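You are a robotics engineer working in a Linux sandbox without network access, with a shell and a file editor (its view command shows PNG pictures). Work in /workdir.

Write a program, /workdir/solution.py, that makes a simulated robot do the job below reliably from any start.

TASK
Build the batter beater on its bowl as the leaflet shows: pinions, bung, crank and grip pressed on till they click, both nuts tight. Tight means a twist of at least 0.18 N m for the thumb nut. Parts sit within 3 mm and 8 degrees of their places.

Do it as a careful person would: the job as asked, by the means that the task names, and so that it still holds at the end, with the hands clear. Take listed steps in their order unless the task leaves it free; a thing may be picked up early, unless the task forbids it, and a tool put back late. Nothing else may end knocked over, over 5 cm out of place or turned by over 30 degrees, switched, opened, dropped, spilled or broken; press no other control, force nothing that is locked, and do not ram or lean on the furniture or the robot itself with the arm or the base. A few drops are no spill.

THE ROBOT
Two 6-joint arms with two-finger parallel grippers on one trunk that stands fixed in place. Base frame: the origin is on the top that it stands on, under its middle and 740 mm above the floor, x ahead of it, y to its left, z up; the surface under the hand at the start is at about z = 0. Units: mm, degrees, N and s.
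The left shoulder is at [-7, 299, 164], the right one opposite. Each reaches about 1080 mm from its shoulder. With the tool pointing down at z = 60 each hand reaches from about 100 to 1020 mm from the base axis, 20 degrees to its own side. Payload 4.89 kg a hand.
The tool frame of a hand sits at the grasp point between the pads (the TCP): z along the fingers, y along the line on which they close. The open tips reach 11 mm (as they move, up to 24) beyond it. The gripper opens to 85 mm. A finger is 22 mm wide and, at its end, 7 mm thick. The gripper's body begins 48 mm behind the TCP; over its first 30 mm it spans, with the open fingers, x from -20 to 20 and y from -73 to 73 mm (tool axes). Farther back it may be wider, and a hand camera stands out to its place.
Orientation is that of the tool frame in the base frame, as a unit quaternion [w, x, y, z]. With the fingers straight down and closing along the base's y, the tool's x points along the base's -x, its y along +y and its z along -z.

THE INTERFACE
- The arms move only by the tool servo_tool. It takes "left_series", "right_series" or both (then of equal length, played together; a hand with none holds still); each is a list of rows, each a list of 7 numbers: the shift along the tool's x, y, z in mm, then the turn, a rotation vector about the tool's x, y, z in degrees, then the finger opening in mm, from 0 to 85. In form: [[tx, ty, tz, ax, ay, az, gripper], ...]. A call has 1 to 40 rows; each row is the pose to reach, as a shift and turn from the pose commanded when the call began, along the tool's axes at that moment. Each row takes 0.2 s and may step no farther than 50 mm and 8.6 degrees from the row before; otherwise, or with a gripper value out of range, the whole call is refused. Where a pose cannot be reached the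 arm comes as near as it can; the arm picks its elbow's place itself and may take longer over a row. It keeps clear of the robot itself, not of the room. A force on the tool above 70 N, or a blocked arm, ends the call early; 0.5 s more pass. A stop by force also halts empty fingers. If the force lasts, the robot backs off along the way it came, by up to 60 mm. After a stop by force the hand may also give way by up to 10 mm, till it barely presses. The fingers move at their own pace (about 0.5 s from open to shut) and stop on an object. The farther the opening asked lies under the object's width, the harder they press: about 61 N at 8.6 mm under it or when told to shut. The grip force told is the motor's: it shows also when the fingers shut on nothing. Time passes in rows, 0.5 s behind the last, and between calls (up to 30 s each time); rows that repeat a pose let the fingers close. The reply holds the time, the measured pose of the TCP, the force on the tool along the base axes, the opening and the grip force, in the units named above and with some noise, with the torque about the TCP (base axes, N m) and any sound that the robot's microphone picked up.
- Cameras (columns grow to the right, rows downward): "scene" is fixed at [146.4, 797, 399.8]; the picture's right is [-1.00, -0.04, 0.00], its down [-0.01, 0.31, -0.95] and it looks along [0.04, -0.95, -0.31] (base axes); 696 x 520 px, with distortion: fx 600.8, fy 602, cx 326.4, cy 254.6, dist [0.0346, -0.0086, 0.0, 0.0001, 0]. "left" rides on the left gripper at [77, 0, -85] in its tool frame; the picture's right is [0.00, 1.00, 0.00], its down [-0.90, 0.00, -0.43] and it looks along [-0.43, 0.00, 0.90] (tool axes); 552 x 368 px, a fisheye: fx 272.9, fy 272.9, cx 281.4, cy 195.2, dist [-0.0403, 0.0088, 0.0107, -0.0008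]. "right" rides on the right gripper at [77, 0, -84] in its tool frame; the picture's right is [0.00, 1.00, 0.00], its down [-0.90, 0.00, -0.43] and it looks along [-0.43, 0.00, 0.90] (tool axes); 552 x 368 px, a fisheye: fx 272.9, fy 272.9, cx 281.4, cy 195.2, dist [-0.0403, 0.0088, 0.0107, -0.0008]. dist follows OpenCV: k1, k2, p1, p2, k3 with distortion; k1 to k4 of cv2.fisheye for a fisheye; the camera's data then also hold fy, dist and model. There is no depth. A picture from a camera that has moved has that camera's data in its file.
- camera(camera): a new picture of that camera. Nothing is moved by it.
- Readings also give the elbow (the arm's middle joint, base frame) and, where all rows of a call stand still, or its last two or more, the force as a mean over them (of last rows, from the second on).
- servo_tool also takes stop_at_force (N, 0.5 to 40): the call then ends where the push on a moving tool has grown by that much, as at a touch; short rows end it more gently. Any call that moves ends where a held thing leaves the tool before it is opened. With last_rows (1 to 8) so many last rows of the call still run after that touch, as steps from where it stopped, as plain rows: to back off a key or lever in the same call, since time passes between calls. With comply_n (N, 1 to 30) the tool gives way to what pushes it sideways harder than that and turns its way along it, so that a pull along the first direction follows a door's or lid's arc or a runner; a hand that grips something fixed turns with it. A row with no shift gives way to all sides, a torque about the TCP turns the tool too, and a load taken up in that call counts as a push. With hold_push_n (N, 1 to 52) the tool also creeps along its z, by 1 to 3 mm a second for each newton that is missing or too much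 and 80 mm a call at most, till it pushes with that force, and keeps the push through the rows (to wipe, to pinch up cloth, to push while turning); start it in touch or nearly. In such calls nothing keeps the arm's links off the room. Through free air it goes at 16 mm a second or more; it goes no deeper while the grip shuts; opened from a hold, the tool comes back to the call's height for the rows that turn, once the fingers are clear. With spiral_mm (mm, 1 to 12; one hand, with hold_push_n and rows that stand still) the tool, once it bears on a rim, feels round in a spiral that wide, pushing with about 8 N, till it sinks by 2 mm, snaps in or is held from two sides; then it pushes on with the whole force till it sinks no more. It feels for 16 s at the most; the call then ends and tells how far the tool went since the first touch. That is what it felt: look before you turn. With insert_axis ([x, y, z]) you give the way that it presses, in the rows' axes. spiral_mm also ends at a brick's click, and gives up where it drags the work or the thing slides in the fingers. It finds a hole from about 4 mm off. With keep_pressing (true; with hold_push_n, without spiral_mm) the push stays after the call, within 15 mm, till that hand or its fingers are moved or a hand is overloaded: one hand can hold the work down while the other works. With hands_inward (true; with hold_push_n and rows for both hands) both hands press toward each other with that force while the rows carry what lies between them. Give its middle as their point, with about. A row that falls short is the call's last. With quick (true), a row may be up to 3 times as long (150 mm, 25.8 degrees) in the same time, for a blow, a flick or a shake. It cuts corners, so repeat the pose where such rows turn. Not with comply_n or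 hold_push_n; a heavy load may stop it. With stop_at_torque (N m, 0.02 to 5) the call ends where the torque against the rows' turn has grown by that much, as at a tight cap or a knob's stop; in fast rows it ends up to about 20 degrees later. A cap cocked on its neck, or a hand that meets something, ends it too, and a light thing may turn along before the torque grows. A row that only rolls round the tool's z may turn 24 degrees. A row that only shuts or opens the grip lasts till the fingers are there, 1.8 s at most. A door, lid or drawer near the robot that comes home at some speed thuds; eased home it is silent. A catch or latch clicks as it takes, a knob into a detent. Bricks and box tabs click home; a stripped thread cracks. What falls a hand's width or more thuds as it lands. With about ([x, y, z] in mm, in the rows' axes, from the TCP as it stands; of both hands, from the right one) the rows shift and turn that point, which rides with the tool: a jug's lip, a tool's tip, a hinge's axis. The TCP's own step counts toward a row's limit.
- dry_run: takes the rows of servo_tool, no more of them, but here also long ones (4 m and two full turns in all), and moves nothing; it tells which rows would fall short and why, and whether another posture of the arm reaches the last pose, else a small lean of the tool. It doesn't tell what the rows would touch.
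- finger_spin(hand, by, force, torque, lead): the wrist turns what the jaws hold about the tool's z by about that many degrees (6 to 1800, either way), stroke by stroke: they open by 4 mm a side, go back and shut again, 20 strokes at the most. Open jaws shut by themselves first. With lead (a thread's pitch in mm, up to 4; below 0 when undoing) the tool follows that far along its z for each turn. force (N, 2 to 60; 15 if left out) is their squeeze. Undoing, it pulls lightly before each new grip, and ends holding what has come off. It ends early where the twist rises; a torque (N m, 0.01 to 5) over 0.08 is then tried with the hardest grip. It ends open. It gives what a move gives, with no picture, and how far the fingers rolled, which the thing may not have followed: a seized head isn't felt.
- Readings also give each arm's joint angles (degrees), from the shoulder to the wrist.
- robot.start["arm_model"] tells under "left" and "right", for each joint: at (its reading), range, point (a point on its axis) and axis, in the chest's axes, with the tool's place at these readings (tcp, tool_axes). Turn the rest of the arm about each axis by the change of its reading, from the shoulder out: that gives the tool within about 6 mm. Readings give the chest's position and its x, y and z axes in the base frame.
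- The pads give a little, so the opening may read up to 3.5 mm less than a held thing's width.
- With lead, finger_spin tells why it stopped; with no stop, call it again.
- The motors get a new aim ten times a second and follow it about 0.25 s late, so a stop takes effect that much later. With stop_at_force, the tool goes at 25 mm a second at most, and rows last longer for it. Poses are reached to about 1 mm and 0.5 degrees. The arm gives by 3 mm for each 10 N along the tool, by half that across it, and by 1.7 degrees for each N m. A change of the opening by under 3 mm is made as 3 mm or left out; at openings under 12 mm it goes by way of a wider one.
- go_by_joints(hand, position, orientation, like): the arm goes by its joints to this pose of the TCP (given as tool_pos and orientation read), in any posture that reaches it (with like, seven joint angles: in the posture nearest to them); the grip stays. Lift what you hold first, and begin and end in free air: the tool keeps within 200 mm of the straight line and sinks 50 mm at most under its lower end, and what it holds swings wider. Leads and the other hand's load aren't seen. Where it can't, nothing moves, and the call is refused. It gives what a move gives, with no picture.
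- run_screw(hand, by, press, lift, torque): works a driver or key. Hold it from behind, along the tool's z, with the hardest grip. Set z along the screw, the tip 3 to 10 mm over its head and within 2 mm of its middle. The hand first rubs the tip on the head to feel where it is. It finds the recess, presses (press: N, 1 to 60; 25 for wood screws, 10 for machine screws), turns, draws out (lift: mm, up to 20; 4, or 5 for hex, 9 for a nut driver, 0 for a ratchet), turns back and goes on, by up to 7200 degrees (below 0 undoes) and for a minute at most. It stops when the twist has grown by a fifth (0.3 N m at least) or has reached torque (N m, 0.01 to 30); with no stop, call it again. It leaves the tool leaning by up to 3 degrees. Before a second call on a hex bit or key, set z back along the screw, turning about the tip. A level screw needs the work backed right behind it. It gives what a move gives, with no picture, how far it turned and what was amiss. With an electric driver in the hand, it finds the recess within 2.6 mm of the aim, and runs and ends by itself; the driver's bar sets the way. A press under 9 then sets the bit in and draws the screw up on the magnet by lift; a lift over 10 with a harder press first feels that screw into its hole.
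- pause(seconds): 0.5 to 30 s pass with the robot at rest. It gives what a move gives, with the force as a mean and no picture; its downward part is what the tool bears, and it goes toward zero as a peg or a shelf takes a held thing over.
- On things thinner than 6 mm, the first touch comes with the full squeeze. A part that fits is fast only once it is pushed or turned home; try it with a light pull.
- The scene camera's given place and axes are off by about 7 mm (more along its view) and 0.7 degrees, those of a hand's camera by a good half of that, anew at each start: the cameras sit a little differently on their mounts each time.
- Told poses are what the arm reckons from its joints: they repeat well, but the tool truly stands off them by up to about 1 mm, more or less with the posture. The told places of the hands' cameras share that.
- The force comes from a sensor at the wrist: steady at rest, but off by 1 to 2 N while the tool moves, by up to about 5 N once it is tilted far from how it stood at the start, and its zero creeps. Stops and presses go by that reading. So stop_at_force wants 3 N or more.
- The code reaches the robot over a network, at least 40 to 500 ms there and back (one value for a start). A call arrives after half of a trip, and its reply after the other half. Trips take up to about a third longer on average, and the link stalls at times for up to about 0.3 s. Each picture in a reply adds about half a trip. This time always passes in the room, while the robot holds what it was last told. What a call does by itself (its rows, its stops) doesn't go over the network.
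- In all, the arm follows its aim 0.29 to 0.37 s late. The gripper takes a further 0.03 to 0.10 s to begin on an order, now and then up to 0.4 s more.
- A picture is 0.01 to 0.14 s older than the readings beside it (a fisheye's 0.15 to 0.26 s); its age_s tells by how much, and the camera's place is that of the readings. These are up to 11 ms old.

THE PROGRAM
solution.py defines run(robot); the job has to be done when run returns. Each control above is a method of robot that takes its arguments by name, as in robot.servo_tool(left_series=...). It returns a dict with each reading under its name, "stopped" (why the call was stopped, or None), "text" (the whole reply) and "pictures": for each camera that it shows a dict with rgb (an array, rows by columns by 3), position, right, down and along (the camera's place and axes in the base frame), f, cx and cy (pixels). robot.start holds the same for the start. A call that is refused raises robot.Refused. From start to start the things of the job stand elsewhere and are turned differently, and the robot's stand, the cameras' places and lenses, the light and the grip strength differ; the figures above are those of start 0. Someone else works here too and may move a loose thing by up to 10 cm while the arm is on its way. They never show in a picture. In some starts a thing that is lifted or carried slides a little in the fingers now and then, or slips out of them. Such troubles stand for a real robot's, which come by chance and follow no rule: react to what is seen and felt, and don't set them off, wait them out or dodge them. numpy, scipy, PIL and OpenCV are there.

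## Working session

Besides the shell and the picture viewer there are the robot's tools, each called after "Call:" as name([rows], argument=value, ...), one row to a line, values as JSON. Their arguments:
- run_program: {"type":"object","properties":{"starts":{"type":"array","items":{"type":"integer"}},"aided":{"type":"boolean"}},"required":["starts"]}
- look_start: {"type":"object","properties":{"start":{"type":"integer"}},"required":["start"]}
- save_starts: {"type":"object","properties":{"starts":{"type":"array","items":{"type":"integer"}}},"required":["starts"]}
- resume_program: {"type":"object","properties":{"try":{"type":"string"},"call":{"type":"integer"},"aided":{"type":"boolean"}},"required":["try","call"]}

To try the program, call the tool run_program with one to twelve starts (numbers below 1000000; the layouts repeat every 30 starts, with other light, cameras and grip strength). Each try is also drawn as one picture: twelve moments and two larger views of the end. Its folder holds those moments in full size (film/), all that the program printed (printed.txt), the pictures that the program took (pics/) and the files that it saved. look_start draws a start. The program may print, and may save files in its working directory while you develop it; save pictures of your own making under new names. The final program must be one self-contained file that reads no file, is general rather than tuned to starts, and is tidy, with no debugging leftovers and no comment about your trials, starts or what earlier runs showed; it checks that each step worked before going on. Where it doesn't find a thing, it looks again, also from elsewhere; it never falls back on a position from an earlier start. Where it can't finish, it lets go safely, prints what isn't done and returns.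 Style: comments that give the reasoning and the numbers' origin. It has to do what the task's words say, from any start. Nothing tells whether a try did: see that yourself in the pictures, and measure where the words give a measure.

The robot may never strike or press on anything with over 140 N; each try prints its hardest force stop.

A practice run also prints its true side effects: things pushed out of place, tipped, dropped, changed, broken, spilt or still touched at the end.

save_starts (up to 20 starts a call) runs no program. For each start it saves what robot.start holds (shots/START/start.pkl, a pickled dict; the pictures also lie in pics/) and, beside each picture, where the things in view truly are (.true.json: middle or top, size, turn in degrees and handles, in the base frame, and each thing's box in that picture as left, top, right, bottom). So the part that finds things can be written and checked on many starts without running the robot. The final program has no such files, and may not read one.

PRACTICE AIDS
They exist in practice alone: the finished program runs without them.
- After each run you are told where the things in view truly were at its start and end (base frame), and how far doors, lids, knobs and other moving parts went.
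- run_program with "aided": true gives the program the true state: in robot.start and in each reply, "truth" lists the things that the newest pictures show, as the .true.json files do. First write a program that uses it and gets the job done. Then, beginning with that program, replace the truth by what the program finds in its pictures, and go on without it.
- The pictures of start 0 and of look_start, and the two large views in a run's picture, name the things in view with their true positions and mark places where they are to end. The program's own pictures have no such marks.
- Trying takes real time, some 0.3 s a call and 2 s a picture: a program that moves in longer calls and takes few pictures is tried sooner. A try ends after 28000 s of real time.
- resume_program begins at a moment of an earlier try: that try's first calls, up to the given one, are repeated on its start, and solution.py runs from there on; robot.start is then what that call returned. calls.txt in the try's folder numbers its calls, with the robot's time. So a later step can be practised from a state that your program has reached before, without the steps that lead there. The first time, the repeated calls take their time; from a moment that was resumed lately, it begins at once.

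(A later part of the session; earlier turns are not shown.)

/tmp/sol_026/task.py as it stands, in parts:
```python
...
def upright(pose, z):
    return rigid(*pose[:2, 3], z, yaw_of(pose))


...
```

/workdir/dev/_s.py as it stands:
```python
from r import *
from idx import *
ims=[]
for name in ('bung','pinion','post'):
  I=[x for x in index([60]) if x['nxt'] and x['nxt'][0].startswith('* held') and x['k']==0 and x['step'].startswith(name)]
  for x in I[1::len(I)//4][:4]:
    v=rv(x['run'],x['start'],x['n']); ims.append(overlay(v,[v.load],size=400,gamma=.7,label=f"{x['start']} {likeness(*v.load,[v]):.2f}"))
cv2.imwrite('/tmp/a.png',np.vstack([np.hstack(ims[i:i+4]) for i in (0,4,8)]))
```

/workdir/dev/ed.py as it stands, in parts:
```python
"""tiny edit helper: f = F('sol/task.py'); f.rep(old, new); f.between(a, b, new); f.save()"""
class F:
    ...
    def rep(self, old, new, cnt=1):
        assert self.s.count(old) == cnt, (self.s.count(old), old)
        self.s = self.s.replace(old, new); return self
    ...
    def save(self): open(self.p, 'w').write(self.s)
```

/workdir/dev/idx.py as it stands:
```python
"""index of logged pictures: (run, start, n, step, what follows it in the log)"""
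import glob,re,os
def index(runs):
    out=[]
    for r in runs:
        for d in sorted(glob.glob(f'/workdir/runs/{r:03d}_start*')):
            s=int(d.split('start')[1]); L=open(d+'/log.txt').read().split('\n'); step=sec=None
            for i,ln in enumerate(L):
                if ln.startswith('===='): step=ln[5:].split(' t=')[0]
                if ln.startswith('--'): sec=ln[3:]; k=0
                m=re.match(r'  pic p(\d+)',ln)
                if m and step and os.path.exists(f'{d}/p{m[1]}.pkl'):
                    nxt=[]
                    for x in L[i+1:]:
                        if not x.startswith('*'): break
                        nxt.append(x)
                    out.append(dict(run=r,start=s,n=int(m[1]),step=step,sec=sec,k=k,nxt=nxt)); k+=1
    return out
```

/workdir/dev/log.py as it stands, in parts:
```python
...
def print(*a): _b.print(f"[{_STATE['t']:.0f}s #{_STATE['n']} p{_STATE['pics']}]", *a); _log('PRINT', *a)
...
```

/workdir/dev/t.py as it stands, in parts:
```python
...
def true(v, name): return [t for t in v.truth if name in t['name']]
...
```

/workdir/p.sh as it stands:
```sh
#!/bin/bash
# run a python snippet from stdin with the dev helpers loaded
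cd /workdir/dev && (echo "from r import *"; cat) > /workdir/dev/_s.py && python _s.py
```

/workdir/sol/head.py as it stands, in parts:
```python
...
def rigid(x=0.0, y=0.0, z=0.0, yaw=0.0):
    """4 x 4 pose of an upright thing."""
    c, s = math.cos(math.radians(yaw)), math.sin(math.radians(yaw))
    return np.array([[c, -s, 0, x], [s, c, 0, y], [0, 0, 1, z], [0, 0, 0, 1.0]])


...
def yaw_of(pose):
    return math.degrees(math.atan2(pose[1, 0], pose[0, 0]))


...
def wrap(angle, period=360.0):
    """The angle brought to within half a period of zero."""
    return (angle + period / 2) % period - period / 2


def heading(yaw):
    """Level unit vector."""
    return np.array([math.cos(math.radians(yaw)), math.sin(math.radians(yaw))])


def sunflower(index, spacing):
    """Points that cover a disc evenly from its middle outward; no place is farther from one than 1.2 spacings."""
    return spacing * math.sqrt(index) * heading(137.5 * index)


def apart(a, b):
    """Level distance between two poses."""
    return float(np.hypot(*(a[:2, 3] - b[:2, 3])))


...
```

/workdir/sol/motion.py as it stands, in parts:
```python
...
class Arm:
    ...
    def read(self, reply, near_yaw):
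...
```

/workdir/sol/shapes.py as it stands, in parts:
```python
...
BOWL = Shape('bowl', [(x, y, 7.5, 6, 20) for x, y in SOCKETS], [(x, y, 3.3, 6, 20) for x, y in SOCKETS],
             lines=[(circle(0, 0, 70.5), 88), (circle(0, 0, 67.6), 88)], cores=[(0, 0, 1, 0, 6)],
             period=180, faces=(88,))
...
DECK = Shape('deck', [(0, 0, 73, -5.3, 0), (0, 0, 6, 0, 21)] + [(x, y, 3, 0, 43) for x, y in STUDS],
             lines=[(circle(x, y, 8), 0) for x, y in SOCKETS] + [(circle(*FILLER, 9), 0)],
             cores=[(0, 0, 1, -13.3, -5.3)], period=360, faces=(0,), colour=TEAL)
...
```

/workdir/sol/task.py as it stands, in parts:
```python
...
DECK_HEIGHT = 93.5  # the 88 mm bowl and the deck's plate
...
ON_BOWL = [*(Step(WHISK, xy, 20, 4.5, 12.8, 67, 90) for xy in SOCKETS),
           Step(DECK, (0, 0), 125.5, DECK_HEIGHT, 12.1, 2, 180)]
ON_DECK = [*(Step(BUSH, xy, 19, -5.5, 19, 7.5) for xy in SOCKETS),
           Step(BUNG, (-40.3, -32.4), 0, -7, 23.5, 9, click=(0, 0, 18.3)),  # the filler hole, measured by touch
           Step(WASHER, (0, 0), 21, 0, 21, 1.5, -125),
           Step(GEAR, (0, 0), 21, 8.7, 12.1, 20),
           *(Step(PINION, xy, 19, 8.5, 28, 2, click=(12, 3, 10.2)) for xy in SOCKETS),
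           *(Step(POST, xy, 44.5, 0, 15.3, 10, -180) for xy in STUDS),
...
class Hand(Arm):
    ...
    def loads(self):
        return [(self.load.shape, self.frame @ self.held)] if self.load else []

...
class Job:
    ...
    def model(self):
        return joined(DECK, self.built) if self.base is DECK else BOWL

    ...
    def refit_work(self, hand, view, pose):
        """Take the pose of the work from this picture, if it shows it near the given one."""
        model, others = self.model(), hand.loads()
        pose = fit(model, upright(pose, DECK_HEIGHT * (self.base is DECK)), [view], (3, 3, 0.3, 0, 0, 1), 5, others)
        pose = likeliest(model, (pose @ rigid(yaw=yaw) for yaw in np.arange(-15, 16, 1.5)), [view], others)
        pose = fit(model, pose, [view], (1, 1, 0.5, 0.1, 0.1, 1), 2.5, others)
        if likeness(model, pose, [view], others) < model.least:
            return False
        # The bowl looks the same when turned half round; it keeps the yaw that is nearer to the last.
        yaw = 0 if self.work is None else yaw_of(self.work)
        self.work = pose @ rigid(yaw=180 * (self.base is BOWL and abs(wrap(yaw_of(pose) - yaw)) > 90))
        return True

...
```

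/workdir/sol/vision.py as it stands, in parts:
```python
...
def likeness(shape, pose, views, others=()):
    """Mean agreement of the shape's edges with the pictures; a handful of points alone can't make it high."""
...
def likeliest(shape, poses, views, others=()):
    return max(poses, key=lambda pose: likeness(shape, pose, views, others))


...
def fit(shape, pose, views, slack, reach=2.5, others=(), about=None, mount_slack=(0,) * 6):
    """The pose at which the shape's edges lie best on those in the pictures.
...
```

View /tmp/a.png

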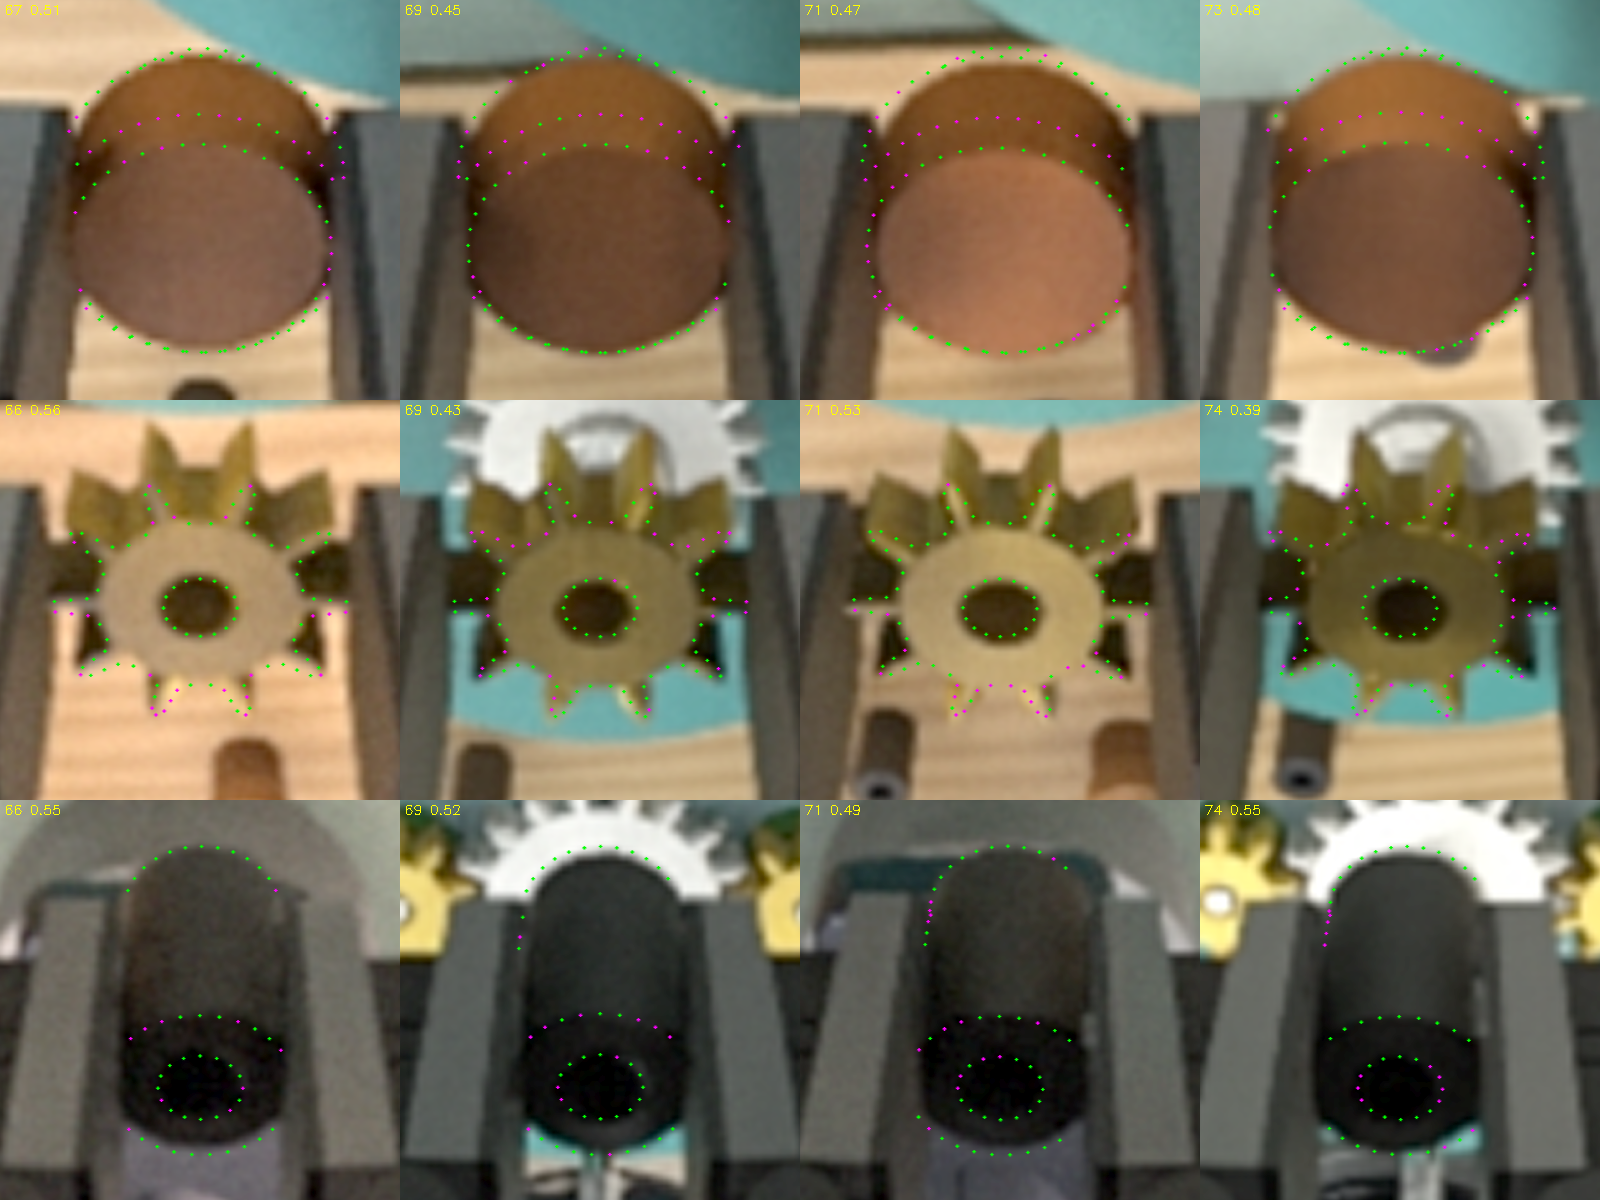

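```bash
cd /workdir && ./p.sh <<'E'
from idx import *
import ast,glob
nom={s.shape.name:24+s.tips for s in ON_BOWL+ON_DECK}
n=0
for d in sorted(glob.glob('/workdir/runs/0[2-9]*_start*')):
    if int(d.split('/')[-1][:3])<26: continue
    try: L=open(d+'/log.txt').read().split('\n')
    except: continue
    step=sec=None; out=[]
    for i,ln in enumerate(L):
        if ln.startswith('===='): step=ln[5:].split(' (')[0]
        if ln.startswith('--'): sec=ln[3:]
        if ln.startswith('  pic'): p=ln.split()[1]
        m=re.match(r'\* held (\[.*?\]) like (\S+)',ln)
        if m and step and sec!='set_down':
            w=ast.literal_eval(m[1]); dz=-w[2]-nom[step]; n+=1
            if abs(dz)>2.4 or abs(w[0])>2 or abs(w[3])>2 or abs(w[4])>2: out.append(f'{step} {p} x{w[0]:.1f} dz{dz:.1f} r{w[3]:.0f},{w[4]:.0f} l{m[2]}')
    if out: print(d.split('/')[-1],'; '.join(out))
print(n)
E
```

```text
026_start14 bush p042 x0.5 dz-1.1 r5,-0 l0.79; bush p043 x0.6 dz-0.6 r5,-0 l0.76; bung p052 x1.2 dz-1.1 r8,-0 l0.57; thumb nut p102 x0.8 dz-1.6 r5,-0 l0.71; thumb nut p103 x0.8 dz-1.5 r5,-0 l0.71; thumb nut p107 x0.2 dz-1.7 r10,0 l0.80; thumb nut p109 x0.4 dz-0.6 r10,0 l0.81; thumb nut p110 x0.3 dz-1.0 r10,0 l0.80
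026_start16 bush p043 x0.6 dz-0.4 r5,0 l0.73; bush p044 x0.6 dz-0.6 r5,0 l0.76; thumb nut p100 x-0.2 dz-0.9 r5,-0 l0.68; thumb nut p101 x-0.2 dz-0.4 r5,-0 l0.65; thumb nut p105 x-0.4 dz-1.6 r10,-0 l0.79; thumb nut p106 x-0.5 dz-1.9 r10,-0 l0.77
026_start4 bush p038 x1.7 dz-0.7 r10,-0 l0.71; bush p039 x1.8 dz-0.6 r10,-0 l0.76; grip p112 x0.3 dz10.6 r0,-0 l0.07; grip p113 x0.3 dz10.3 r0,-0 l0.10; grip p116 x0.4 dz9.2 r0,-0 l0.14
026_start9 bush p041 x1.2 dz-1.0 r5,-0 l0.77; bush p042 x1.2 dz-0.5 r5,-0 l0.74; drive gear p056 x0.8 dz-0.7 r3,1 l0.43; thumb nut p092 x0.9 dz-4.1 r5,0 l0.74; thumb nut p093 x0.9 dz-3.3 r5,0 l0.70; thumb nut p097 x0.4 dz-2.3 r10,0 l0.77; thumb nut p098 x0.3 dz-2.6 r10,0 l0.76; crank p107 x0.2 dz-0.5 r-10,-0 l0.53; crank p110 x0.3 dz-0.9 r-10,-0 l0.59; crank p111 x0.3 dz-1.0 r-10,-0 l0.54; crank p112 x0.3 dz-1.0 r-10,-0 l0.57; crank p113 x0.4 dz-1.6 r-10,-0 l0.53; crank p114 x0.3 dz-1.0 r-10,-0 l0.57; crank p115 x0.5 dz-1.8 r-10,-0 l0.59; crank p116 x0.4 dz-1.3 r-10,-0 l0.57; crank p117 x0.6 dz-2.3 r-10,-0 l0.51
029_start31 bush p038 x1.2 dz0.6 r5,-0 l0.78; bush p039 x1.2 dz0.4 r5,-0 l0.75; thumb nut p098 x0.7 dz-1.0 r5,-0 l0.78; thumb nut p099 x0.7 dz-0.9 r5,-0 l0.75; thumb nut p103 x0.3 dz-1.0 r10,-0 l0.79; thumb nut p104 x0.3 dz-0.6 r10,-0 l0.75
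029_start32 bush p047 x1.3 dz1.2 r5,-0 l0.71; bush p048 x1.3 dz1.3 r5,-0 l0.73
031_start32 bush p046 x0.6 dz-0.4 r5,0 l0.59; bush p047 x0.6 dz-0.6 r5,0 l0.77; thumb nut p109 x0.5 dz-0.1 r10,0 l0.81; thumb nut p110 x0.5 dz-0.1 r10,0 l0.79; thumb nut p118 x0.3 dz-0.1 r5,-0 l0.77; thumb nut p119 x0.3 dz-0.3 r5,-0 l0.74
031_start35 bush p040 x0.8 dz-0.2 r5,-0 l0.72; bush p041 x0.8 dz-0.4 r5,-0 l0.73; thumb nut p101 x1.2 dz-2.0 r10,0 l0.76; thumb nut p102 x1.2 dz-2.7 r10,0 l0.77; thumb nut p106 x0.3 dz-0.4 r5,-0 l0.66; thumb nut p107 x0.3 dz-0.4 r5,-0 l0.66
031_start36 bush p040 x0.9 dz-0.6 r5,0 l0.78; bush p041 x0.9 dz-0.7 r5,0 l0.76; pinion p079 x-0.3 dz2.6 r-0,0 l0.49; post p094 x-2.0 dz1.7 r-0,0 l0.48; thumb nut p109 x0.2 dz-0.3 r5,0 l0.69; thumb nut p110 x0.2 dz0.0 r5,0 l0.71; thumb nut p114 x0.9 dz-0.9 r10,-0 l0.79; thumb nut p115 x0.9 dz-0.9 r10,-0 l0.74
031_start37 bush p045 x0.9 dz-0.8 r5,-0 l0.78; bush p046 x0.9 dz-0.2 r5,-0 l0.75; thumb nut p096 x0.8 dz-0.4 r5,0 l0.77; thumb nut p097 x0.8 dz-0.1 r5,0 l0.75; thumb nut p101 x0.9 dz-1.1 r10,-0 l0.79; thumb nut p102 x0.9 dz-1.6 r10,-0 l0.78
031_start38 bush p041 x0.2 dz0.0 r5,0 l0.74; bush p042 x0.2 dz-0.4 r5,0 l0.75; thumb nut p097 x-0.6 dz-0.6 r5,0 l0.71; thumb nut p098 x-0.6 dz-0.4 r5,0 l0.65; thumb nut p102 x1.1 dz-0.3 r10,-0 l0.79; thumb nut p103 x1.1 dz-0.1 r10,-0 l0.76
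031_start40 bush p040 x0.3 dz-0.3 r5,-0 l0.73; bush p041 x0.3 dz0.3 r5,-0 l0.74; thumb nut p096 x0.0 dz-0.4 r5,0 l0.69; thumb nut p097 x0.0 dz-0.4 r5,0 l0.72; thumb nut p101 x0.9 dz-0.8 r10,-0 l0.79; thumb nut p102 x0.9 dz-0.5 r10,-0 l0.76
031_start41 bush p046 x1.2 dz-0.1 r5,-0 l0.73; bush p047 x1.2 dz-0.2 r5,-0 l0.72; post p082 x-3.2 dz4.0 r0,-0 l0.59; thumb nut p101 x0.0 dz-0.3 r5,0 l0.76; thumb nut p102 x0.0 dz-0.4 r5,0 l0.71; thumb nut p106 x1.0 dz-1.1 r10,0 l0.77; thumb nut p107 x1.0 dz-0.8 r10,0 l0.79
034_start36 crank p005 x-0.5 dz0.5 r4,0 l0.65; crank p006 x-0.5 dz0.6 r4,0 l0.65
040_start42 bush p045 x1.1 dz0.1 r5,-0 l0.61; bush p046 x1.1 dz-0.1 r5,-0 l0.71; thumb nut p096 x0.5 dz-0.5 r5,0 l0.67; thumb nut p097 x0.5 dz-0.2 r5,0 l0.64; thumb nut p101 x1.0 dz-3.8 r10,-0 l0.70; thumb nut p102 x1.0 dz-3.5 r10,-0 l0.67
040_start43 bush p046 x0.7 dz-0.5 r5,0 l0.69; bush p047 x0.7 dz-0.5 r5,0 l0.70; post p082 x0.4 dz-3.7 r-0,0 l0.54; thumb nut p097 x0.6 dz-0.3 r5,-0 l0.75; thumb nut p098 x0.6 dz-0.1 r5,-0 l0.78; thumb nut p102 x0.7 dz-0.7 r10,-0 l0.81; thumb nut p103 x0.7 dz-0.7 r10,-0 l0.80
041_start44 deck p029 x-0.2 dz2.7 r-0,0 l0.52; bush p048 x1.3 dz-0.7 r5,-0 l0.77; bush p049 x1.3 dz-0.6 r5,-0 l0.77; pinion p078 x0.0 dz3.3 r0,-0 l0.53; pinion p079 x0.0 dz3.0 r0,-0 l0.48; thumb nut p109 x0.8 dz-3.8 r5,-0 l0.69; thumb nut p110 x0.8 dz-3.4 r5,-0 l0.72; thumb nut p114 x0.4 dz-0.6 r10,-0 l0.77; thumb nut p115 x0.4 dz-0.2 r10,-0 l0.76; crank p120 x1.1 dz-1.7 r4,-0 l0.64
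041_start45 bush p040 x1.3 dz-0.8 r5,-0 l0.81; bush p041 x1.3 dz-0.9 r5,-0 l0.79; thumb nut p096 x0.5 dz-0.2 r5,0 l0.77; thumb nut p097 x0.5 dz-0.6 r5,0 l0.76; thumb nut p101 x0.9 dz-0.8 r10,0 l0.75; thumb nut p102 x0.9 dz-0.2 r10,0 l0.74
041_start46 whisk p023 x-12.2 dz10.1 r-0,-0 l0.44; whisk p024 x-12.2 dz10.0 r-0,-0 l0.40
041_start47 bush p041 x1.1 dz1.2 r5,-0 l0.70; bush p042 x1.1 dz2.0 r5,-0 l0.73; thumb nut p104 x0.9 dz-0.8 r5,-0 l0.69; thumb nut p105 x0.9 dz-0.8 r5,-0 l0.76; thumb nut p109 x0.1 dz-0.6 r10,-0 l0.77; thumb nut p110 x0.1 dz-1.3 r10,-0 l0.75
041_start48 bush p040 x1.2 dz-0.5 r5,-0 l0.76; bush p041 x1.2 dz-0.0 r5,-0 l0.78; thumb nut p096 x0.3 dz0.5 r10,0 l0.76; thumb nut p097 x0.3 dz0.5 r10,0 l0.72; thumb nut p101 x-0.4 dz-0.1 r5,-0 l0.74; thumb nut p102 x-0.4 dz-0.4 r5,-0 l0.73; thumb nut p103 x-0.4 dz-0.4 r5,-0 l0.73
041_start49 bush p040 x0.4 dz-0.5 r5,0 l0.78; bush p041 x0.4 dz-0.2 r5,0 l0.75; thumb nut p096 x-0.1 dz0.5 r5,-0 l0.73; thumb nut p097 x-0.1 dz0.3 r5,-0 l0.71; thumb nut p101 x0.7 dz-0.7 r10,-0 l0.76; thumb nut p102 x0.7 dz-0.1 r10,-0 l0.74
041_start50 bush p046 x0.6 dz-0.7 r5,0 l0.74; bush p047 x0.6 dz-0.6 r5,0 l0.77; thumb nut p097 x0.1 dz-0.1 r5,-0 l0.75; thumb nut p098 x0.1 dz0.1 r5,-0 l0.76; thumb nut p102 x0.4 dz-1.1 r10,0 l0.72; thumb nut p103 x0.4 dz-1.3 r10,0 l0.72
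041_start51 bush p040 x0.8 dz0.2 r5,0 l0.77; bush p041 x0.8 dz0.4 r5,0 l0.78; thumb nut p096 x0.1 dz-0.1 r5,0 l0.75; thumb nut p097 x0.1 dz-0.1 r5,0 l0.74; thumb nut p101 x0.8 dz-0.7 r10,-0 l0.75; thumb nut p102 x0.8 dz-0.8 r10,-0 l0.70
041_start52 bush p045 x0.7 dz-0.4 r5,-0 l0.71; bush p046 x0.7 dz-0.4 r5,-0 l0.73; thumb nut p096 x0.3 dz-0.2 r5,-0 l0.78; thumb nut p097 x0.3 dz0.1 r5,-0 l0.76; thumb nut p101 x0.3 dz-0.4 r10,-0 l0.75; thumb nut p102 x0.3 dz0.3 r10,-0 l0.80; thumb nut p103 x0.3 dz-0.3 r10,-0 l0.75
041_start53 thumb nut p102 x0.5 dz-0.5 r5,0 l0.75; thumb nut p103 x0.5 dz-0.6 r5,0 l0.71; thumb nut p107 x0.7 dz0.0 r10,0 l0.74; thumb nut p108 x0.7 dz-0.4 r10,0 l0.72
041_start54 bush p046 x0.4 dz-0.2 r5,0 l0.65; bush p047 x0.4 dz-0.6 r5,0 l0.73; thumb nut p101 x0.8 dz-0.4 r5,0 l0.70; thumb nut p102 x0.8 dz-0.7 r5,0 l0.67; thumb nut p106 x0.8 dz-0.7 r10,-0 l0.72; thumb nut p107 x0.8 dz-1.1 r10,-0 l0.74; thumb nut p108 x0.8 dz-0.9 r10,-0 l0.74
041_start55 bush p041 x1.0 dz-0.3 r5,-0 l0.71; bush p042 x1.0 dz0.2 r5,-0 l0.73; washer p056 x0.3 dz-5.2 r0,-0 l0.67; washer p057 x0.3 dz-4.5 r0,-0 l0.73; thumb nut p097 x-0.1 dz0.8 r5,0 l0.68; thumb nut p098 x-0.1 dz0.4 r5,0 l0.66; thumb nut p102 x1.3 dz-0.7 r10,-0 l0.72; thumb nut p103 x1.3 dz-1.3 r10,-0 l0.72
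043_start56 whisk p030 x-10.5 dz0.1 r5,1 l0.53; whisk p031 x-10.5 dz0.3 r5,1 l0.45
043_start57 bush p046 x0.3 dz-0.2 r5,0 l0.77; bush p047 x0.3 dz-0.3 r5,0 l0.78
044_start58 bush p050 x-0.2 dz-0.7 r-5,0 l0.64; bush p051 x-0.2 dz-1.4 r-5,0 l0.63
050_start64 bush p042 x1.1 dz0.6 r10,0 l0.70; bush p043 x1.1 dz0.8 r10,0 l0.73
050_start65 bush p050 x0.9 dz-0.6 r5,-0 l0.78; bush p051 x0.9 dz-0.4 r5,-0 l0.78; bridge p093 x0.0 dz3.0 r-0,-0 l0.68; bridge p094 x0.0 dz3.2 r-0,-0 l0.66; thumb nut p101 x0.4 dz-0.0 r10,-0 l0.77; thumb nut p102 x0.4 dz-0.2 r10,-0 l0.76; thumb nut p106 x0.4 dz-1.0 r5,0 l0.77; thumb nut p107 x0.4 dz-0.8 r5,0 l0.76
059_start66 bush p041 x0.3 dz-0.7 r5,0 l0.79; bush p042 x0.3 dz-1.0 r5,0 l0.78; post p093 x1.0 dz-0.2 r-0,-5 l0.40; post p094 x1.0 dz-0.2 r-0,-5 l0.46; thumb nut p114 x0.5 dz-0.7 r5,-0 l0.76; thumb nut p115 x0.5 dz-0.2 r5,-0 l0.78; thumb nut p119 x0.2 dz-0.8 r10,-0 l0.75; thumb nut p120 x0.2 dz-0.3 r10,-0 l0.75
060_start66 bush p055 x0.8 dz-0.1 r5,0 l0.73; bush p056 x0.8 dz0.1 r5,0 l0.74; thumb nut p116 x0.0 dz-0.5 r5,-0 l0.73; thumb nut p117 x0.0 dz0.0 r5,-0 l0.77; thumb nut p121 x0.2 dz-0.4 r10,-0 l0.75; thumb nut p122 x0.2 dz-0.1 r10,-0 l0.75; thumb nut p123 x0.2 dz0.4 r10,-0 l0.73
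060_start67 bush p041 x0.7 dz-0.2 r5,-0 l0.77; bush p042 x0.7 dz0.1 r5,-0 l0.75; thumb nut p097 x0.1 dz-0.4 r5,-0 l0.75; thumb nut p098 x0.1 dz-0.2 r5,-0 l0.76; thumb nut p102 x0.1 dz-0.1 r10,0 l0.79; thumb nut p103 x0.1 dz-0.0 r10,0 l0.79
060_start68 bush p042 x0.8 dz0.8 r5,0 l0.77; bush p043 x0.8 dz0.5 r5,0 l0.76; thumb nut p098 x0.4 dz0.0 r10,0 l0.76; thumb nut p099 x0.4 dz-0.2 r10,0 l0.76; thumb nut p103 x0.2 dz-0.4 r5,-0 l0.77; thumb nut p104 x0.2 dz-0.4 r5,-0 l0.75; thumb nut p105 x0.2 dz-0.2 r5,-0 l0.76
060_start69 bush p041 x1.2 dz-0.2 r5,-0 l0.73; bush p042 x1.2 dz-0.2 r5,-0 l0.73; thumb nut p097 x0.5 dz0.3 r5,0 l0.74; thumb nut p098 x0.5 dz0.4 r5,0 l0.69; thumb nut p102 x0.3 dz-1.0 r10,-0 l0.78; thumb nut p103 x0.3 dz-1.5 r10,-0 l0.77; thumb nut p104 x0.3 dz-1.6 r10,-0 l0.78
060_start70 bush p046 x0.9 dz-0.2 r5,0 l0.71; bush p047 x0.9 dz0.3 r5,0 l0.70; thumb nut p097 x0.8 dz-0.3 r5,-0 l0.76; thumb nut p098 x0.8 dz-0.5 r5,-0 l0.74; thumb nut p102 x0.4 dz-0.3 r10,-0 l0.78; thumb nut p103 x0.4 dz-0.4 r10,-0 l0.77
060_start71 bush p042 x1.1 dz-0.8 r5,0 l0.80; bush p043 x1.1 dz-0.9 r5,0 l0.81; thumb nut p098 x0.7 dz0.3 r10,0 l0.76; thumb nut p099 x0.7 dz0.3 r10,0 l0.74; thumb nut p103 x0.4 dz-0.4 r5,-0 l0.75; thumb nut p104 x0.4 dz-0.2 r5,-0 l0.76
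060_start72 thumb nut p101 x0.4 dz-0.8 r5,-0 l0.65; thumb nut p102 x0.4 dz0.2 r5,-0 l0.68; thumb nut p106 x0.8 dz1.4 r10,0 l0.76; thumb nut p107 x0.8 dz1.6 r10,0 l0.78
060_start73 bush p047 x0.8 dz-0.3 r5,-0 l0.72; bush p048 x0.8 dz0.0 r5,-0 l0.75; thumb nut p098 x0.2 dz-0.2 r5,-0 l0.70; thumb nut p099 x0.2 dz0.3 r5,-0 l0.69; thumb nut p103 x1.6 dz-0.7 r10,0 l0.77; thumb nut p104 x1.6 dz-0.5 r10,0 l0.73
060_start74 bush p048 x0.5 dz-0.4 r5,-0 l0.70; bush p049 x0.5 dz-0.8 r5,-0 l0.71; thumb nut p104 x0.4 dz-0.3 r5,0 l0.62; thumb nut p105 x0.4 dz-0.1 r5,0 l0.64; thumb nut p109 x0.7 dz-1.0 r10,0 l0.74; thumb nut p110 x0.7 dz-0.7 r10,0 l0.70
060_start75 bush p051 x0.6 dz-0.6 r5,0 l0.80; bush p052 x0.6 dz-0.6 r5,0 l0.79; thumb nut p102 x0.8 dz-0.6 r5,0 l0.75; thumb nut p103 x0.8 dz-0.4 r5,0 l0.77; thumb nut p107 x0.2 dz-1.2 r10,-0 l0.71; thumb nut p108 x0.2 dz-0.9 r10,-0 l0.75
062_start80 bush p076 x1.1 dz-0.4 r5,-0 l0.71; bush p077 x1.1 dz-0.7 r5,-0 l0.75; thumb nut p132 x0.1 dz-2.0 r5,-0 l0.69; thumb nut p133 x0.1 dz-1.6 r5,-0 l0.66; thumb nut p137 x0.7 dz-0.1 r10,0 l0.73; thumb nut p138 x0.7 dz-3.0 r10,0 l0.70
062_start82 bush p089 x0.5 dz-0.3 r5,0 l0.70; bush p090 x0.5 dz-0.3 r5,0 l0.69; post p125 x0.2 dz-2.6 r-0,0 l0.45; thumb nut p140 x0.2 dz0.6 r5,-0 l0.76; thumb nut p141 x0.2 dz0.5 r5,-0 l0.72; thumb nut p145 x1.1 dz-0.8 r10,0 l0.73; thumb nut p146 x1.1 dz-0.2 r10,0 l0.75
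062_start85 bush p047 x0.6 dz-0.1 r5,0 l0.72; bush p048 x0.6 dz-0.1 r5,0 l0.74; thumb nut p098 x0.8 dz0.1 r5,0 l0.62; thumb nut p099 x0.8 dz0.4 r5,0 l0.60; thumb nut p103 x0.6 dz-0.3 r10,-0 l0.71; thumb nut p104 x0.6 dz-0.3 r10,-0 l0.68
1560
```

```bash
cd /workdir && for x in "041_start55 p056" "041_start44 p078" "041_start44 p109" "040_start42 p101" "050_start65 p093" "040_start43 p082" "062_start80 p137"; do set -- $x; echo "== $x"; awk -v p="pic $2" '$0~p{f=1} f{print} /^\* seat/&&f{exit}' runs/$1/log.txt | grep "^\* held\|lined\|inserted\|^\* seat" | cut -c1-75 | awk '/lined/{n++;next}{print} END{print "pecks",n}'; done
```

```text
== 041_start55 p056
* held [0.3, 0.58, -20.27, 0.01, -0.2, -55.08] like 0.67
* held [0.3, 0.41, -20.98, 0.01, -0.2, -55.08] like 0.73
* inserted washer height 2.7 seat 0
* seat washer [0.2, 0.21, 0.71, 0.0, 0.0, 0.0] like 0.48 [([168.0, -26.0, 9
pecks 2
== 041_start44 p078
* held [0.02, -0.06, -29.26, 0.06, -0.1, -89.67] like 0.53
* held [0.02, 0.05, -28.98, 0.06, -0.1, -90.1] like 0.48
* inserted pinion height 11.9 seat 8.5
* seat pinion [-0.29, -33.86, 11.78, 0.0, 0.0, -1.66] like 0.63 [([168.0, 1
pecks 1
== 041_start44 p109
* held [0.83, 0.21, -24.2, 4.93, -0.05, -90.08] like 0.69
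* held [0.83, 0.1, -24.62, 4.93, -0.05, -90.08] like 0.72
* inserted thumb nut height 42.7 seat 41.5
* seat thumb nut [46.03, 0.24, 42.59, 0.0, 0.0, 0.0] like 0.81 [([211.0, -2
pecks 1
== 040_start42 p101
* held [1.02, 0.46, -24.24, 9.86, -0.0, -89.92] like 0.70
* held [1.02, 0.16, -24.53, 9.86, -0.0, -89.92] like 0.67
* inserted thumb nut height 41.6 seat 41.5
* seat thumb nut [-46.09, 0.23, 42.95, -0.0, 0.0, 0.0] like 0.79 [([211.0, 
pecks 1
== 050_start65 p093
* held [0.03, -0.15, -28.48, -0.0, -0.15, 0.01] like 0.68
* held [0.03, -0.41, -28.74, -0.0, -0.15, 0.04] like 0.66
* inserted bridge height 28.3 seat 27
* seat bridge [0.2, 0.05, 28.07, 0.0, 0.0, -0.01] like 0.69 [([136.0, 6.0, 
pecks 1
== 040_start43 p082
* held [0.36, 0.07, -30.26, -0.05, 0.11, -0.16] like 0.54
* inserted post height 0.1 seat 0
* seat post [-46.14, -0.16, -0.53, 0.0, 0.0, -0.0] like 0.71 [([122.0, -1.0
pecks 1
== 062_start80 p137
* held [0.65, -0.34, -27.85, 9.91, 0.1, -89.91] like 0.73
* held [0.65, -0.46, -25.0, 9.91, 0.1, -89.91] like 0.70
* inserted thumb nut height 41.3 seat 41.5
* seat thumb nut [-46.13, 0.26, 42.8, 0.0, 0.0, -0.0] like 0.77 [([216.0, -
pecks 1
```

```bash
cd /workdir && ./p.sh <<'E'
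ims=[]
for r,s,ns in ((62,80,(136,137,138)),(41,55,(55,56,57)),(41,44,(108,109,110)),(41,44,(77,78,79)),(50,65,(92,93,94)),(40,42,(100,101,102))):
    for n in ns:
        v=rv(r,s,n); im=tip(v,half=42,size=266,label=f'{r} {s} p{n}',gamma=.7)
        for y in range(33,266,40): im[y,::6]=(0,255,255)
        ims.append(im)
cv2.imwrite('/tmp/a.png',np.vstack([np.hstack(ims[i:i+6]) for i in (0,6,12)]))
E
```

```text
(no output)
```

View /tmp/a.png

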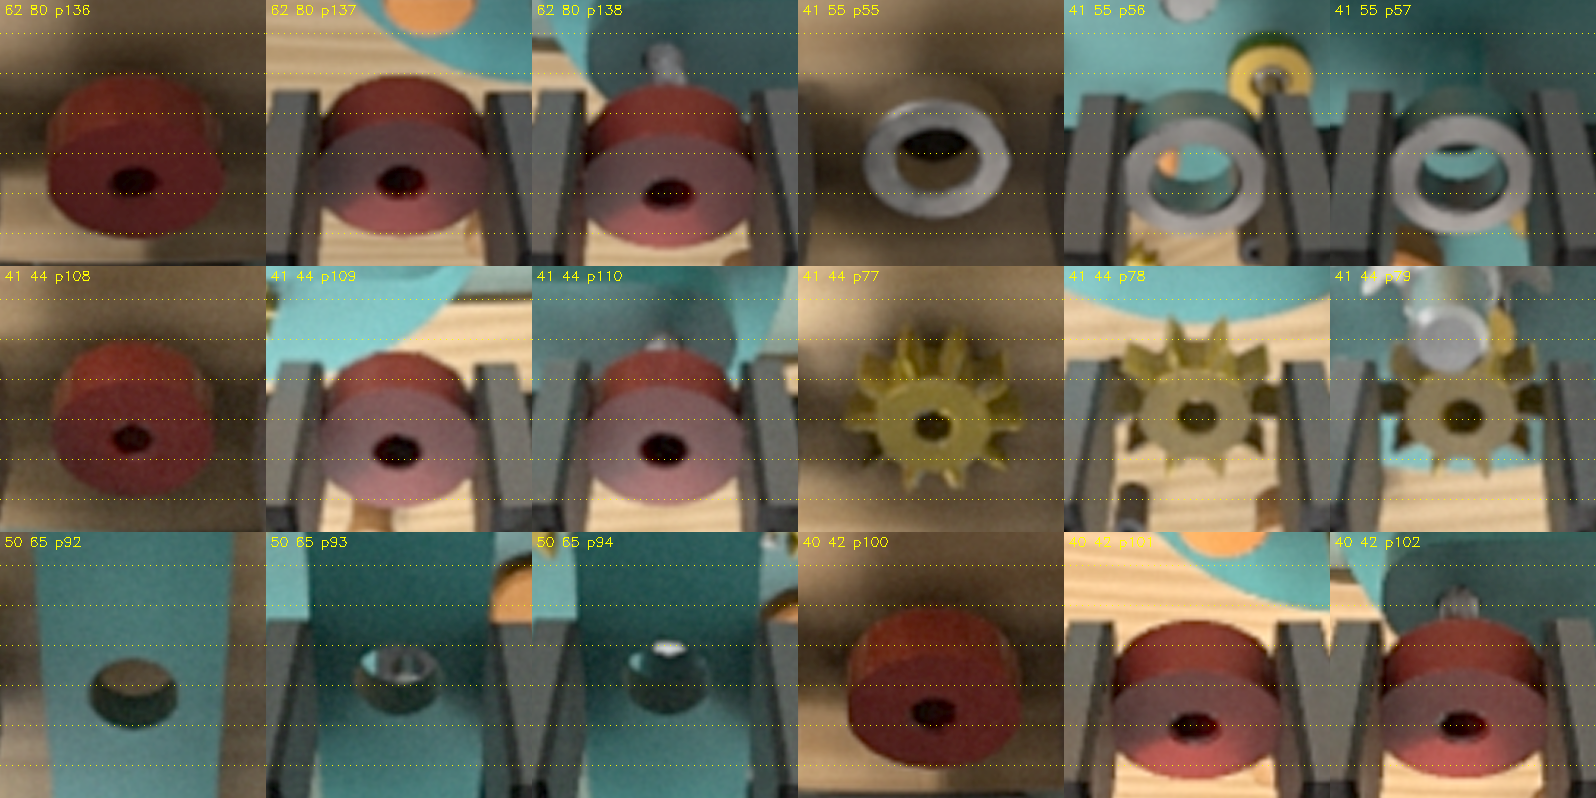

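```bash
cd /workdir && time ./p.sh <<'E'
from idx import *
import collections
rng=np.random.default_rng(0)
I=[x for x in index([41,60,62]) if any(y.startswith('* work') for y in x['nxt']) and x['step'][:4] in('whis','deck')]
res=collections.defaultdict(list); wrong=collections.defaultdict(list)
for x in I:
    v=rv(x['run'],x['start'],x['n'])
    if v.d['base']!='bowl' or not true(v,'bowl') or (true(v,'deck') and true(v,'deck')[0]['centre'][2]>100 and not v.load): continue
    j,h=mk(v); t=true(v,'bowl')[0]; o=h.loads()
    P=fit(BOWL,rigid(*t['centre'][:2],0,t['yaw']+90),[v],(1,1,.3,0,0,.3),2.5,o)
    ys=np.arange(-90,90,1.5); ls=np.array([likeness(BOWL,P@rigid(yaw=y),[v],o) for y in ys])
    key=(x['step'],x['sec'] if x['sec']!='approach' else f"approach{x['k']%2}",bool(o))
    res[key].append((ls[abs(ys)<4].max(),ls[abs(ys)<4].max()-ls[abs(ys)>6].max(),ls[abs(ys)<4].max()-ls[(abs(ys)>6)&(abs(ys)<16)].max()))
    BOWL.least=-1
    for d in (5,9,14,25):
        Q=rigid(*(d*heading(rng.uniform(0,360))))@P@rigid(yaw=rng.uniform(-10,10)); j.refit_work(h,v,Q)
        if apart(j.work,P)>2: wrong[d].append((round(float(likeness(BOWL,j.work,[v],o)),2),round(apart(j.work,P),1)))
for k,r in res.items():
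    r=np.array(r); print(k,len(r),'like min',r[:,0].min().round(2),'margin global',np.sort(r[:,1])[:3],'local',np.sort(r[:,2])[:3])
for d,w in wrong.items(): print(d,len(w),sorted(w)[-6:])
E
```

```text
('whisk (0, 34)', 'approach0', True) 25 like min 0.65 margin global [0.18 0.18 0.18] local [0.18 0.18 0.18]
('whisk (0, 34)', 'approach1', False) 1 like min 0.76 margin global [0.19] local [0.21]
('whisk (0, -34)', 'approach0', True) 24 like min 0.59 margin global [0.14 0.14 0.15] local [0.14 0.14 0.16]
('whisk (0, -34)', 'approach1', True) 24 like min 0.57 margin global [0.09 0.09 0.1 ] local [0.09 0.09 0.1 ]
('whisk (0, -34)', 'insert', False) 24 like min 0.53 margin global [0.03 0.03 0.04] local [0.07 0.07 0.08]
('deck (0, 0)', 'insert', False) 11 like min 0.58 margin global [0.02 0.02 0.03] local [0.05 0.06 0.07]
('deck (0, 0)', 'take', True) 33 like min 0.45 margin global [-0.02  0.    0.  ] local [0.02 0.05 0.06]
('whisk (0, 34)', 'approach1', True) 24 like min 0.77 margin global [0.21 0.21 0.22] local [0.21 0.21 0.22]
('whisk (0, 34)', 'insert', False) 24 like min 0.67 margin global [0.11 0.11 0.15] local [0.11 0.12 0.15]
('deck (0, 0)', 'make_room', False) 25 like min 0.55 margin global [0.01 0.02 0.02] local [0.04 0.05 0.05]
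('whisk (0, 34)', 'make_room', False) 6 like min 0.82 margin global [0.23 0.23 0.25] local [0.23 0.23 0.25]
('deck (0, 0)', 'search_work', False) 2 like min 0.55 margin global [0.06 0.07] local [0.08 0.09]
5 185 [(0.56, 3.4), (0.57, 3.4), (0.58, 2.7), (0.58, 2.8), (0.59, 2.9), (0.59, 3.2)]
9 221 [(0.48, 3.3), (0.49, 2.9), (0.49, 3.2), (0.5, 2.5), (0.5, 3.1), (0.55, 3.1)]
14 223 [(0.25, 9.8), (0.26, 13.2), (0.26, 14.0), (0.28, 9.9), (0.29, 8.7), (0.3, 11.9)]
25 223 [(0.19, 24.0), (0.19, 24.6), (0.19, 25.6), (0.2, 25.2), (0.2, 27.7), (0.25, 25.4)]
real	0m58.595s
user	0m58.480s
sys	0m0.148s
```

```bash
cd /workdir/dev && cat ed.py | head -30 && python - <<'E'
from ed import F
f=F('sol/task.py')
f.rep('''        model, others = self.model(), hand.loads()
        pose = fit(model, upright(pose, DECK_HEIGHT * (self.base is DECK)), [view], (3, 3, 0.3, 0, 0, 1), 5, others)
''','''        model, others, pose = self.model(), hand.loads(), upright(pose, DECK_HEIGHT * (self.base is DECK))
        # A fit alone would mistake a rim's inner edge for its outer one, so places up to 9 mm round are tried first.
        pose = likeliest(model, (pose @ rigid(*sunflower(i, 0.8)) for i in range(130)), [view], others)
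        pose = fit(model, pose, [view], (1.5, 1.5, 0.3, 0, 0, 1), 3.5, others)
''')
f.save()
E
cd .. && time ./p.sh <<'E'
from idx import *
import collections
rng=np.random.default_rng(0)
I=[x for x in index([41,60,62]) if any(y.startswith('* work True') for y in x['nxt'])]
wrong=collections.defaultdict(list); good=collections.defaultdict(list); T=collections.defaultdict(list)
BOWL.least=DECK.least=-1
for i,x in enumerate(I):
    v=rv(x['run'],x['start'],x['n']); b=v.d['base']
    if (b=='deck' and i%9) or (b=='bowl' and i%2): continue
    if not true(v,b) or (b=='bowl' and true(v,'deck') and true(v,'deck')[0]['centre'][2]>100 and not v.load): continue
    j,h=mk(v); t=true(v,b)[0]; o=h.loads(); M=j.model()
    P=fit(M,rigid(*t['centre'][:2],93.5*(b=='deck'),t['yaw']+90),[v],(1,1,.5,.1,.1,1),2.5,o)
    if likeness(M,P,[v],o)<.3: continue
    for d in (0,3,6,10,14,25):
        Q=rigid(*(d*heading(rng.uniform(0,360))))@P@rigid(yaw=rng.uniform(-10,10)*(d>0)); t0=time.time(); j.refit_work(h,v,Q); T[b].append(time.time()-t0)
        l=round(float(likeness(M,j.work,[v],o)),2)
        if apart(j.work,P)>1.5: wrong[b,d].append((l,round(apart(j.work,P),1)))
        else: good[b,d].append((l,apart(j.work,P),abs(wrap(yaw_of(j.work)-yaw_of(P),180))))
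for d,w in sorted(wrong.items()): print('wrong',d,len(w),sorted(w)[-5:])
for d,w in sorted(good.items()): w=np.array(w); print('good',d,len(w),w[:,0].min(),w[:,1:].max(0),w[:,1:].mean(0))
print({k:np.mean(t) for k,t in T.items()})
E
```

```text
"""tiny edit helper: f = F('sol/task.py'); f.rep(old, new); f.between(a, b, new); f.save()"""
class F:
    def __init__(self, p): self.p = '/workdir/' + p; self.s = open(self.p).read()
    def rep(self, old, new, cnt=1):
        assert self.s.count(old) == cnt, (self.s.count(old), old)
        self.s = self.s.replace(old, new); return self
    def between(self, a, b, new):
        i = self.s.index(a); j = self.s.index(b, i); self.s = self.s[:i] + new + self.s[j:]; return self
    def save(self): open(self.p, 'w').write(self.s)
Still running in the background as job /tmp/bash_jobs.1000/298ab3392a3a (pid 8467).
```

```bash
cd /workdir && grep -h -B1 "PRINT.*slipped" runs/0[3-6]*/log.txt | grep gap | sed 's/.*gap/gap/' | cut -c1-150; grep -h "gap" runs/060_start6[6-9]/log.txt | sed 's/.*gap //' | awk '$2>25{print int($1+.5)}' | sort -n | uniq -c | tr '\n' ';'
```

```text
gap 0.0 50.2  {'heard': 'thud', 'stopped in row 5': 'the held thing left the tool; the commanded pose is now the measured one'} STOP
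gap 0.0 49.1  {'stopped in row 4': 'the held thing left the tool; the commanded pose is now the measured one'} STOP
gap 0.0 44.6  {'stopped in row 7': 'the held thing left the tool; the commanded pose is now the measured one'} STOP
gap 0.0 38.4  {'heard': 'thud', 'stopped in row 6': 'the held thing left the tool; the commanded pose is now the measured one'} STOP
gap 0.0 37.5  {'heard': 'thud', 'stopped in row 7': 'the held thing left the tool; the commanded pose is now the measured one'} STOP
gap 0.0 40.9  {'heard': 'thud', 'stopped in row 6': 'the held thing left the tool; the commanded pose is now the measured one'} STOP
gap 0.0 40.5  {'hardest press of': '103 N', 'stops so far': '5'} 
gap 0.0 38.1  {'stopped in row 1': 'the held thing left the tool; the commanded pose is now the measured one'} STOP
gap 0.0 43.7   
gap 0.0 43.4  {'stopped in row 4': 'the held thing left the tool; the commanded pose is now the measured one'} STOP
gap 0.0 43.8  {'stopped in row 4': 'the held thing left the tool; the commanded pose is now the measured one'} STOP
gap 0.0 38.3  {'stopped in row 4': 'the held thing left the tool; the commanded pose is now the measured one'} STOP
     41 0;     68 12;    103 13;     66 15;     69 19;     44 20;     42 21;      1 22;     11 23;     44 24;    141 25;    155 26;     43 28;     13 29;
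```

```bash
tail -n +9 /tmp/bash_jobs.1000/298ab3392a3a/stdout; cd /workdir; python dev/sum.py 60 66 | cut -c1-200; grep -n "^-- \|pic\|====" runs/060_start66/log.txt | awk -F: '{print $2}' | tr -d '\n' | sed 's/  pic//g; s/ #[0-9]*//g' | cut -c1-700
```

```text
    def save(self): open(self.p, 'w').write(self.s)
wrong ('bowl', 3) 1 [(0.38, 3.3)]
wrong ('bowl', 10) 30 [(0.48, 3.1), (0.49, 2.9), (0.5, 2.2), (0.5, 3.1), (0.6, 2.8)]
wrong ('bowl', 14) 102 [(0.5, 3.1), (0.51, 3.1), (0.53, 3.0), (0.53, 3.4), (0.58, 2.8)]
wrong ('bowl', 25) 104 [(0.23, 15.9), (0.23, 18.3), (0.23, 20.6), (0.23, 26.6), (0.28, 15.4)]
wrong ('deck', 3) 6 [(0.23, 6.8), (0.26, 3.8), (0.27, 7.2), (0.37, 4.3), (0.43, 3.0)]
wrong ('deck', 6) 8 [(0.34, 3.5), (0.35, 3.5), (0.36, 2.6), (0.37, 4.5), (0.38, 4.2)]
wrong ('deck', 10) 18 [(0.39, 4.2), (0.39, 4.4), (0.41, 1.9), (0.45, 1.6), (0.53, 1.7)]
wrong ('deck', 14) 116 [(0.36, 4.7), (0.36, 4.9), (0.4, 4.1), (0.41, 3.2), (0.42, 3.3)]
wrong ('deck', 25) 117 [(0.17, 15.9), (0.17, 22.6), (0.2, 24.0), (0.21, 17.4), (0.21, 18.8)]
good ('bowl', 0) 104 0.51 [0.31 1.92] [0.03 0.1 ]
good ('bowl', 3) 103 0.51 [0.36 2.23] [0.03 0.1 ]
good ('bowl', 6) 104 0.51 [0.37 2.29] [0.03 0.13]
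good ('bowl', 10) 74 0.51 [0.21 1.13] [0.03 0.11]
good ('bowl', 14) 2 0.52 [1.12 1.18] [1.04 0.87]
good ('deck', 0) 117 0.45 [0.56 1.12] [0.03 0.03]
good ('deck', 3) 111 0.45 [0.25 0.2 ] [0.02 0.02]
good ('deck', 6) 109 0.45 [1.29 1.85] [0.05 0.06]
good ('deck', 10) 99 0.45 [0.82 1.56] [0.04 0.05]
good ('deck', 14) 1 0.5 [1.3  2.04] [1.3  2.04]
{'bowl': np.float64(0.15718093705482972), 'deck': np.float64(0.6745924915683236)}
060_start66 grip 60 | whisk:1 | whisk:0 !the whisk slipped out. | whisk:17 | deck:2 | bush:3 p | bush:2 | bung:1 snap20 | washer:2 | gear:1 | pinion:1 snap35 | pinion:1 snap35 | post:0 !the post was n
 p000 p001 p002 p003 p004 p005 p006-- find_work p007-- search_work p008==== whisk (0, 34) t=52-- make_room p009 p010 p011-- take p012 p013-- approach p014 p015-- insert p016==== whisk (0, -34) t=115-- make_room-- take p017 p018-- approach==== whisk (0, -34) t=127-- make_room p019 p020 p021 p022 p023 p024 p025 p026 p027 p028 p029 p030-- take p031 p032-- approach p033 p034-- insert p035==== deck (0, 0) t=347-- make_room p036-- take p037 p038 p039 p040-- insert p041-- square_deck p042 p043 p044 p045 p046 p047 p048 p049==== bush (0, 34) t=425 p050 p051 p052-- take p053 p054-- approach p055 p056-- insert p057==== bush (0, -34) t=496-- take p058 p059-- approach p060 p061-- insert p062==== bung (-4
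```

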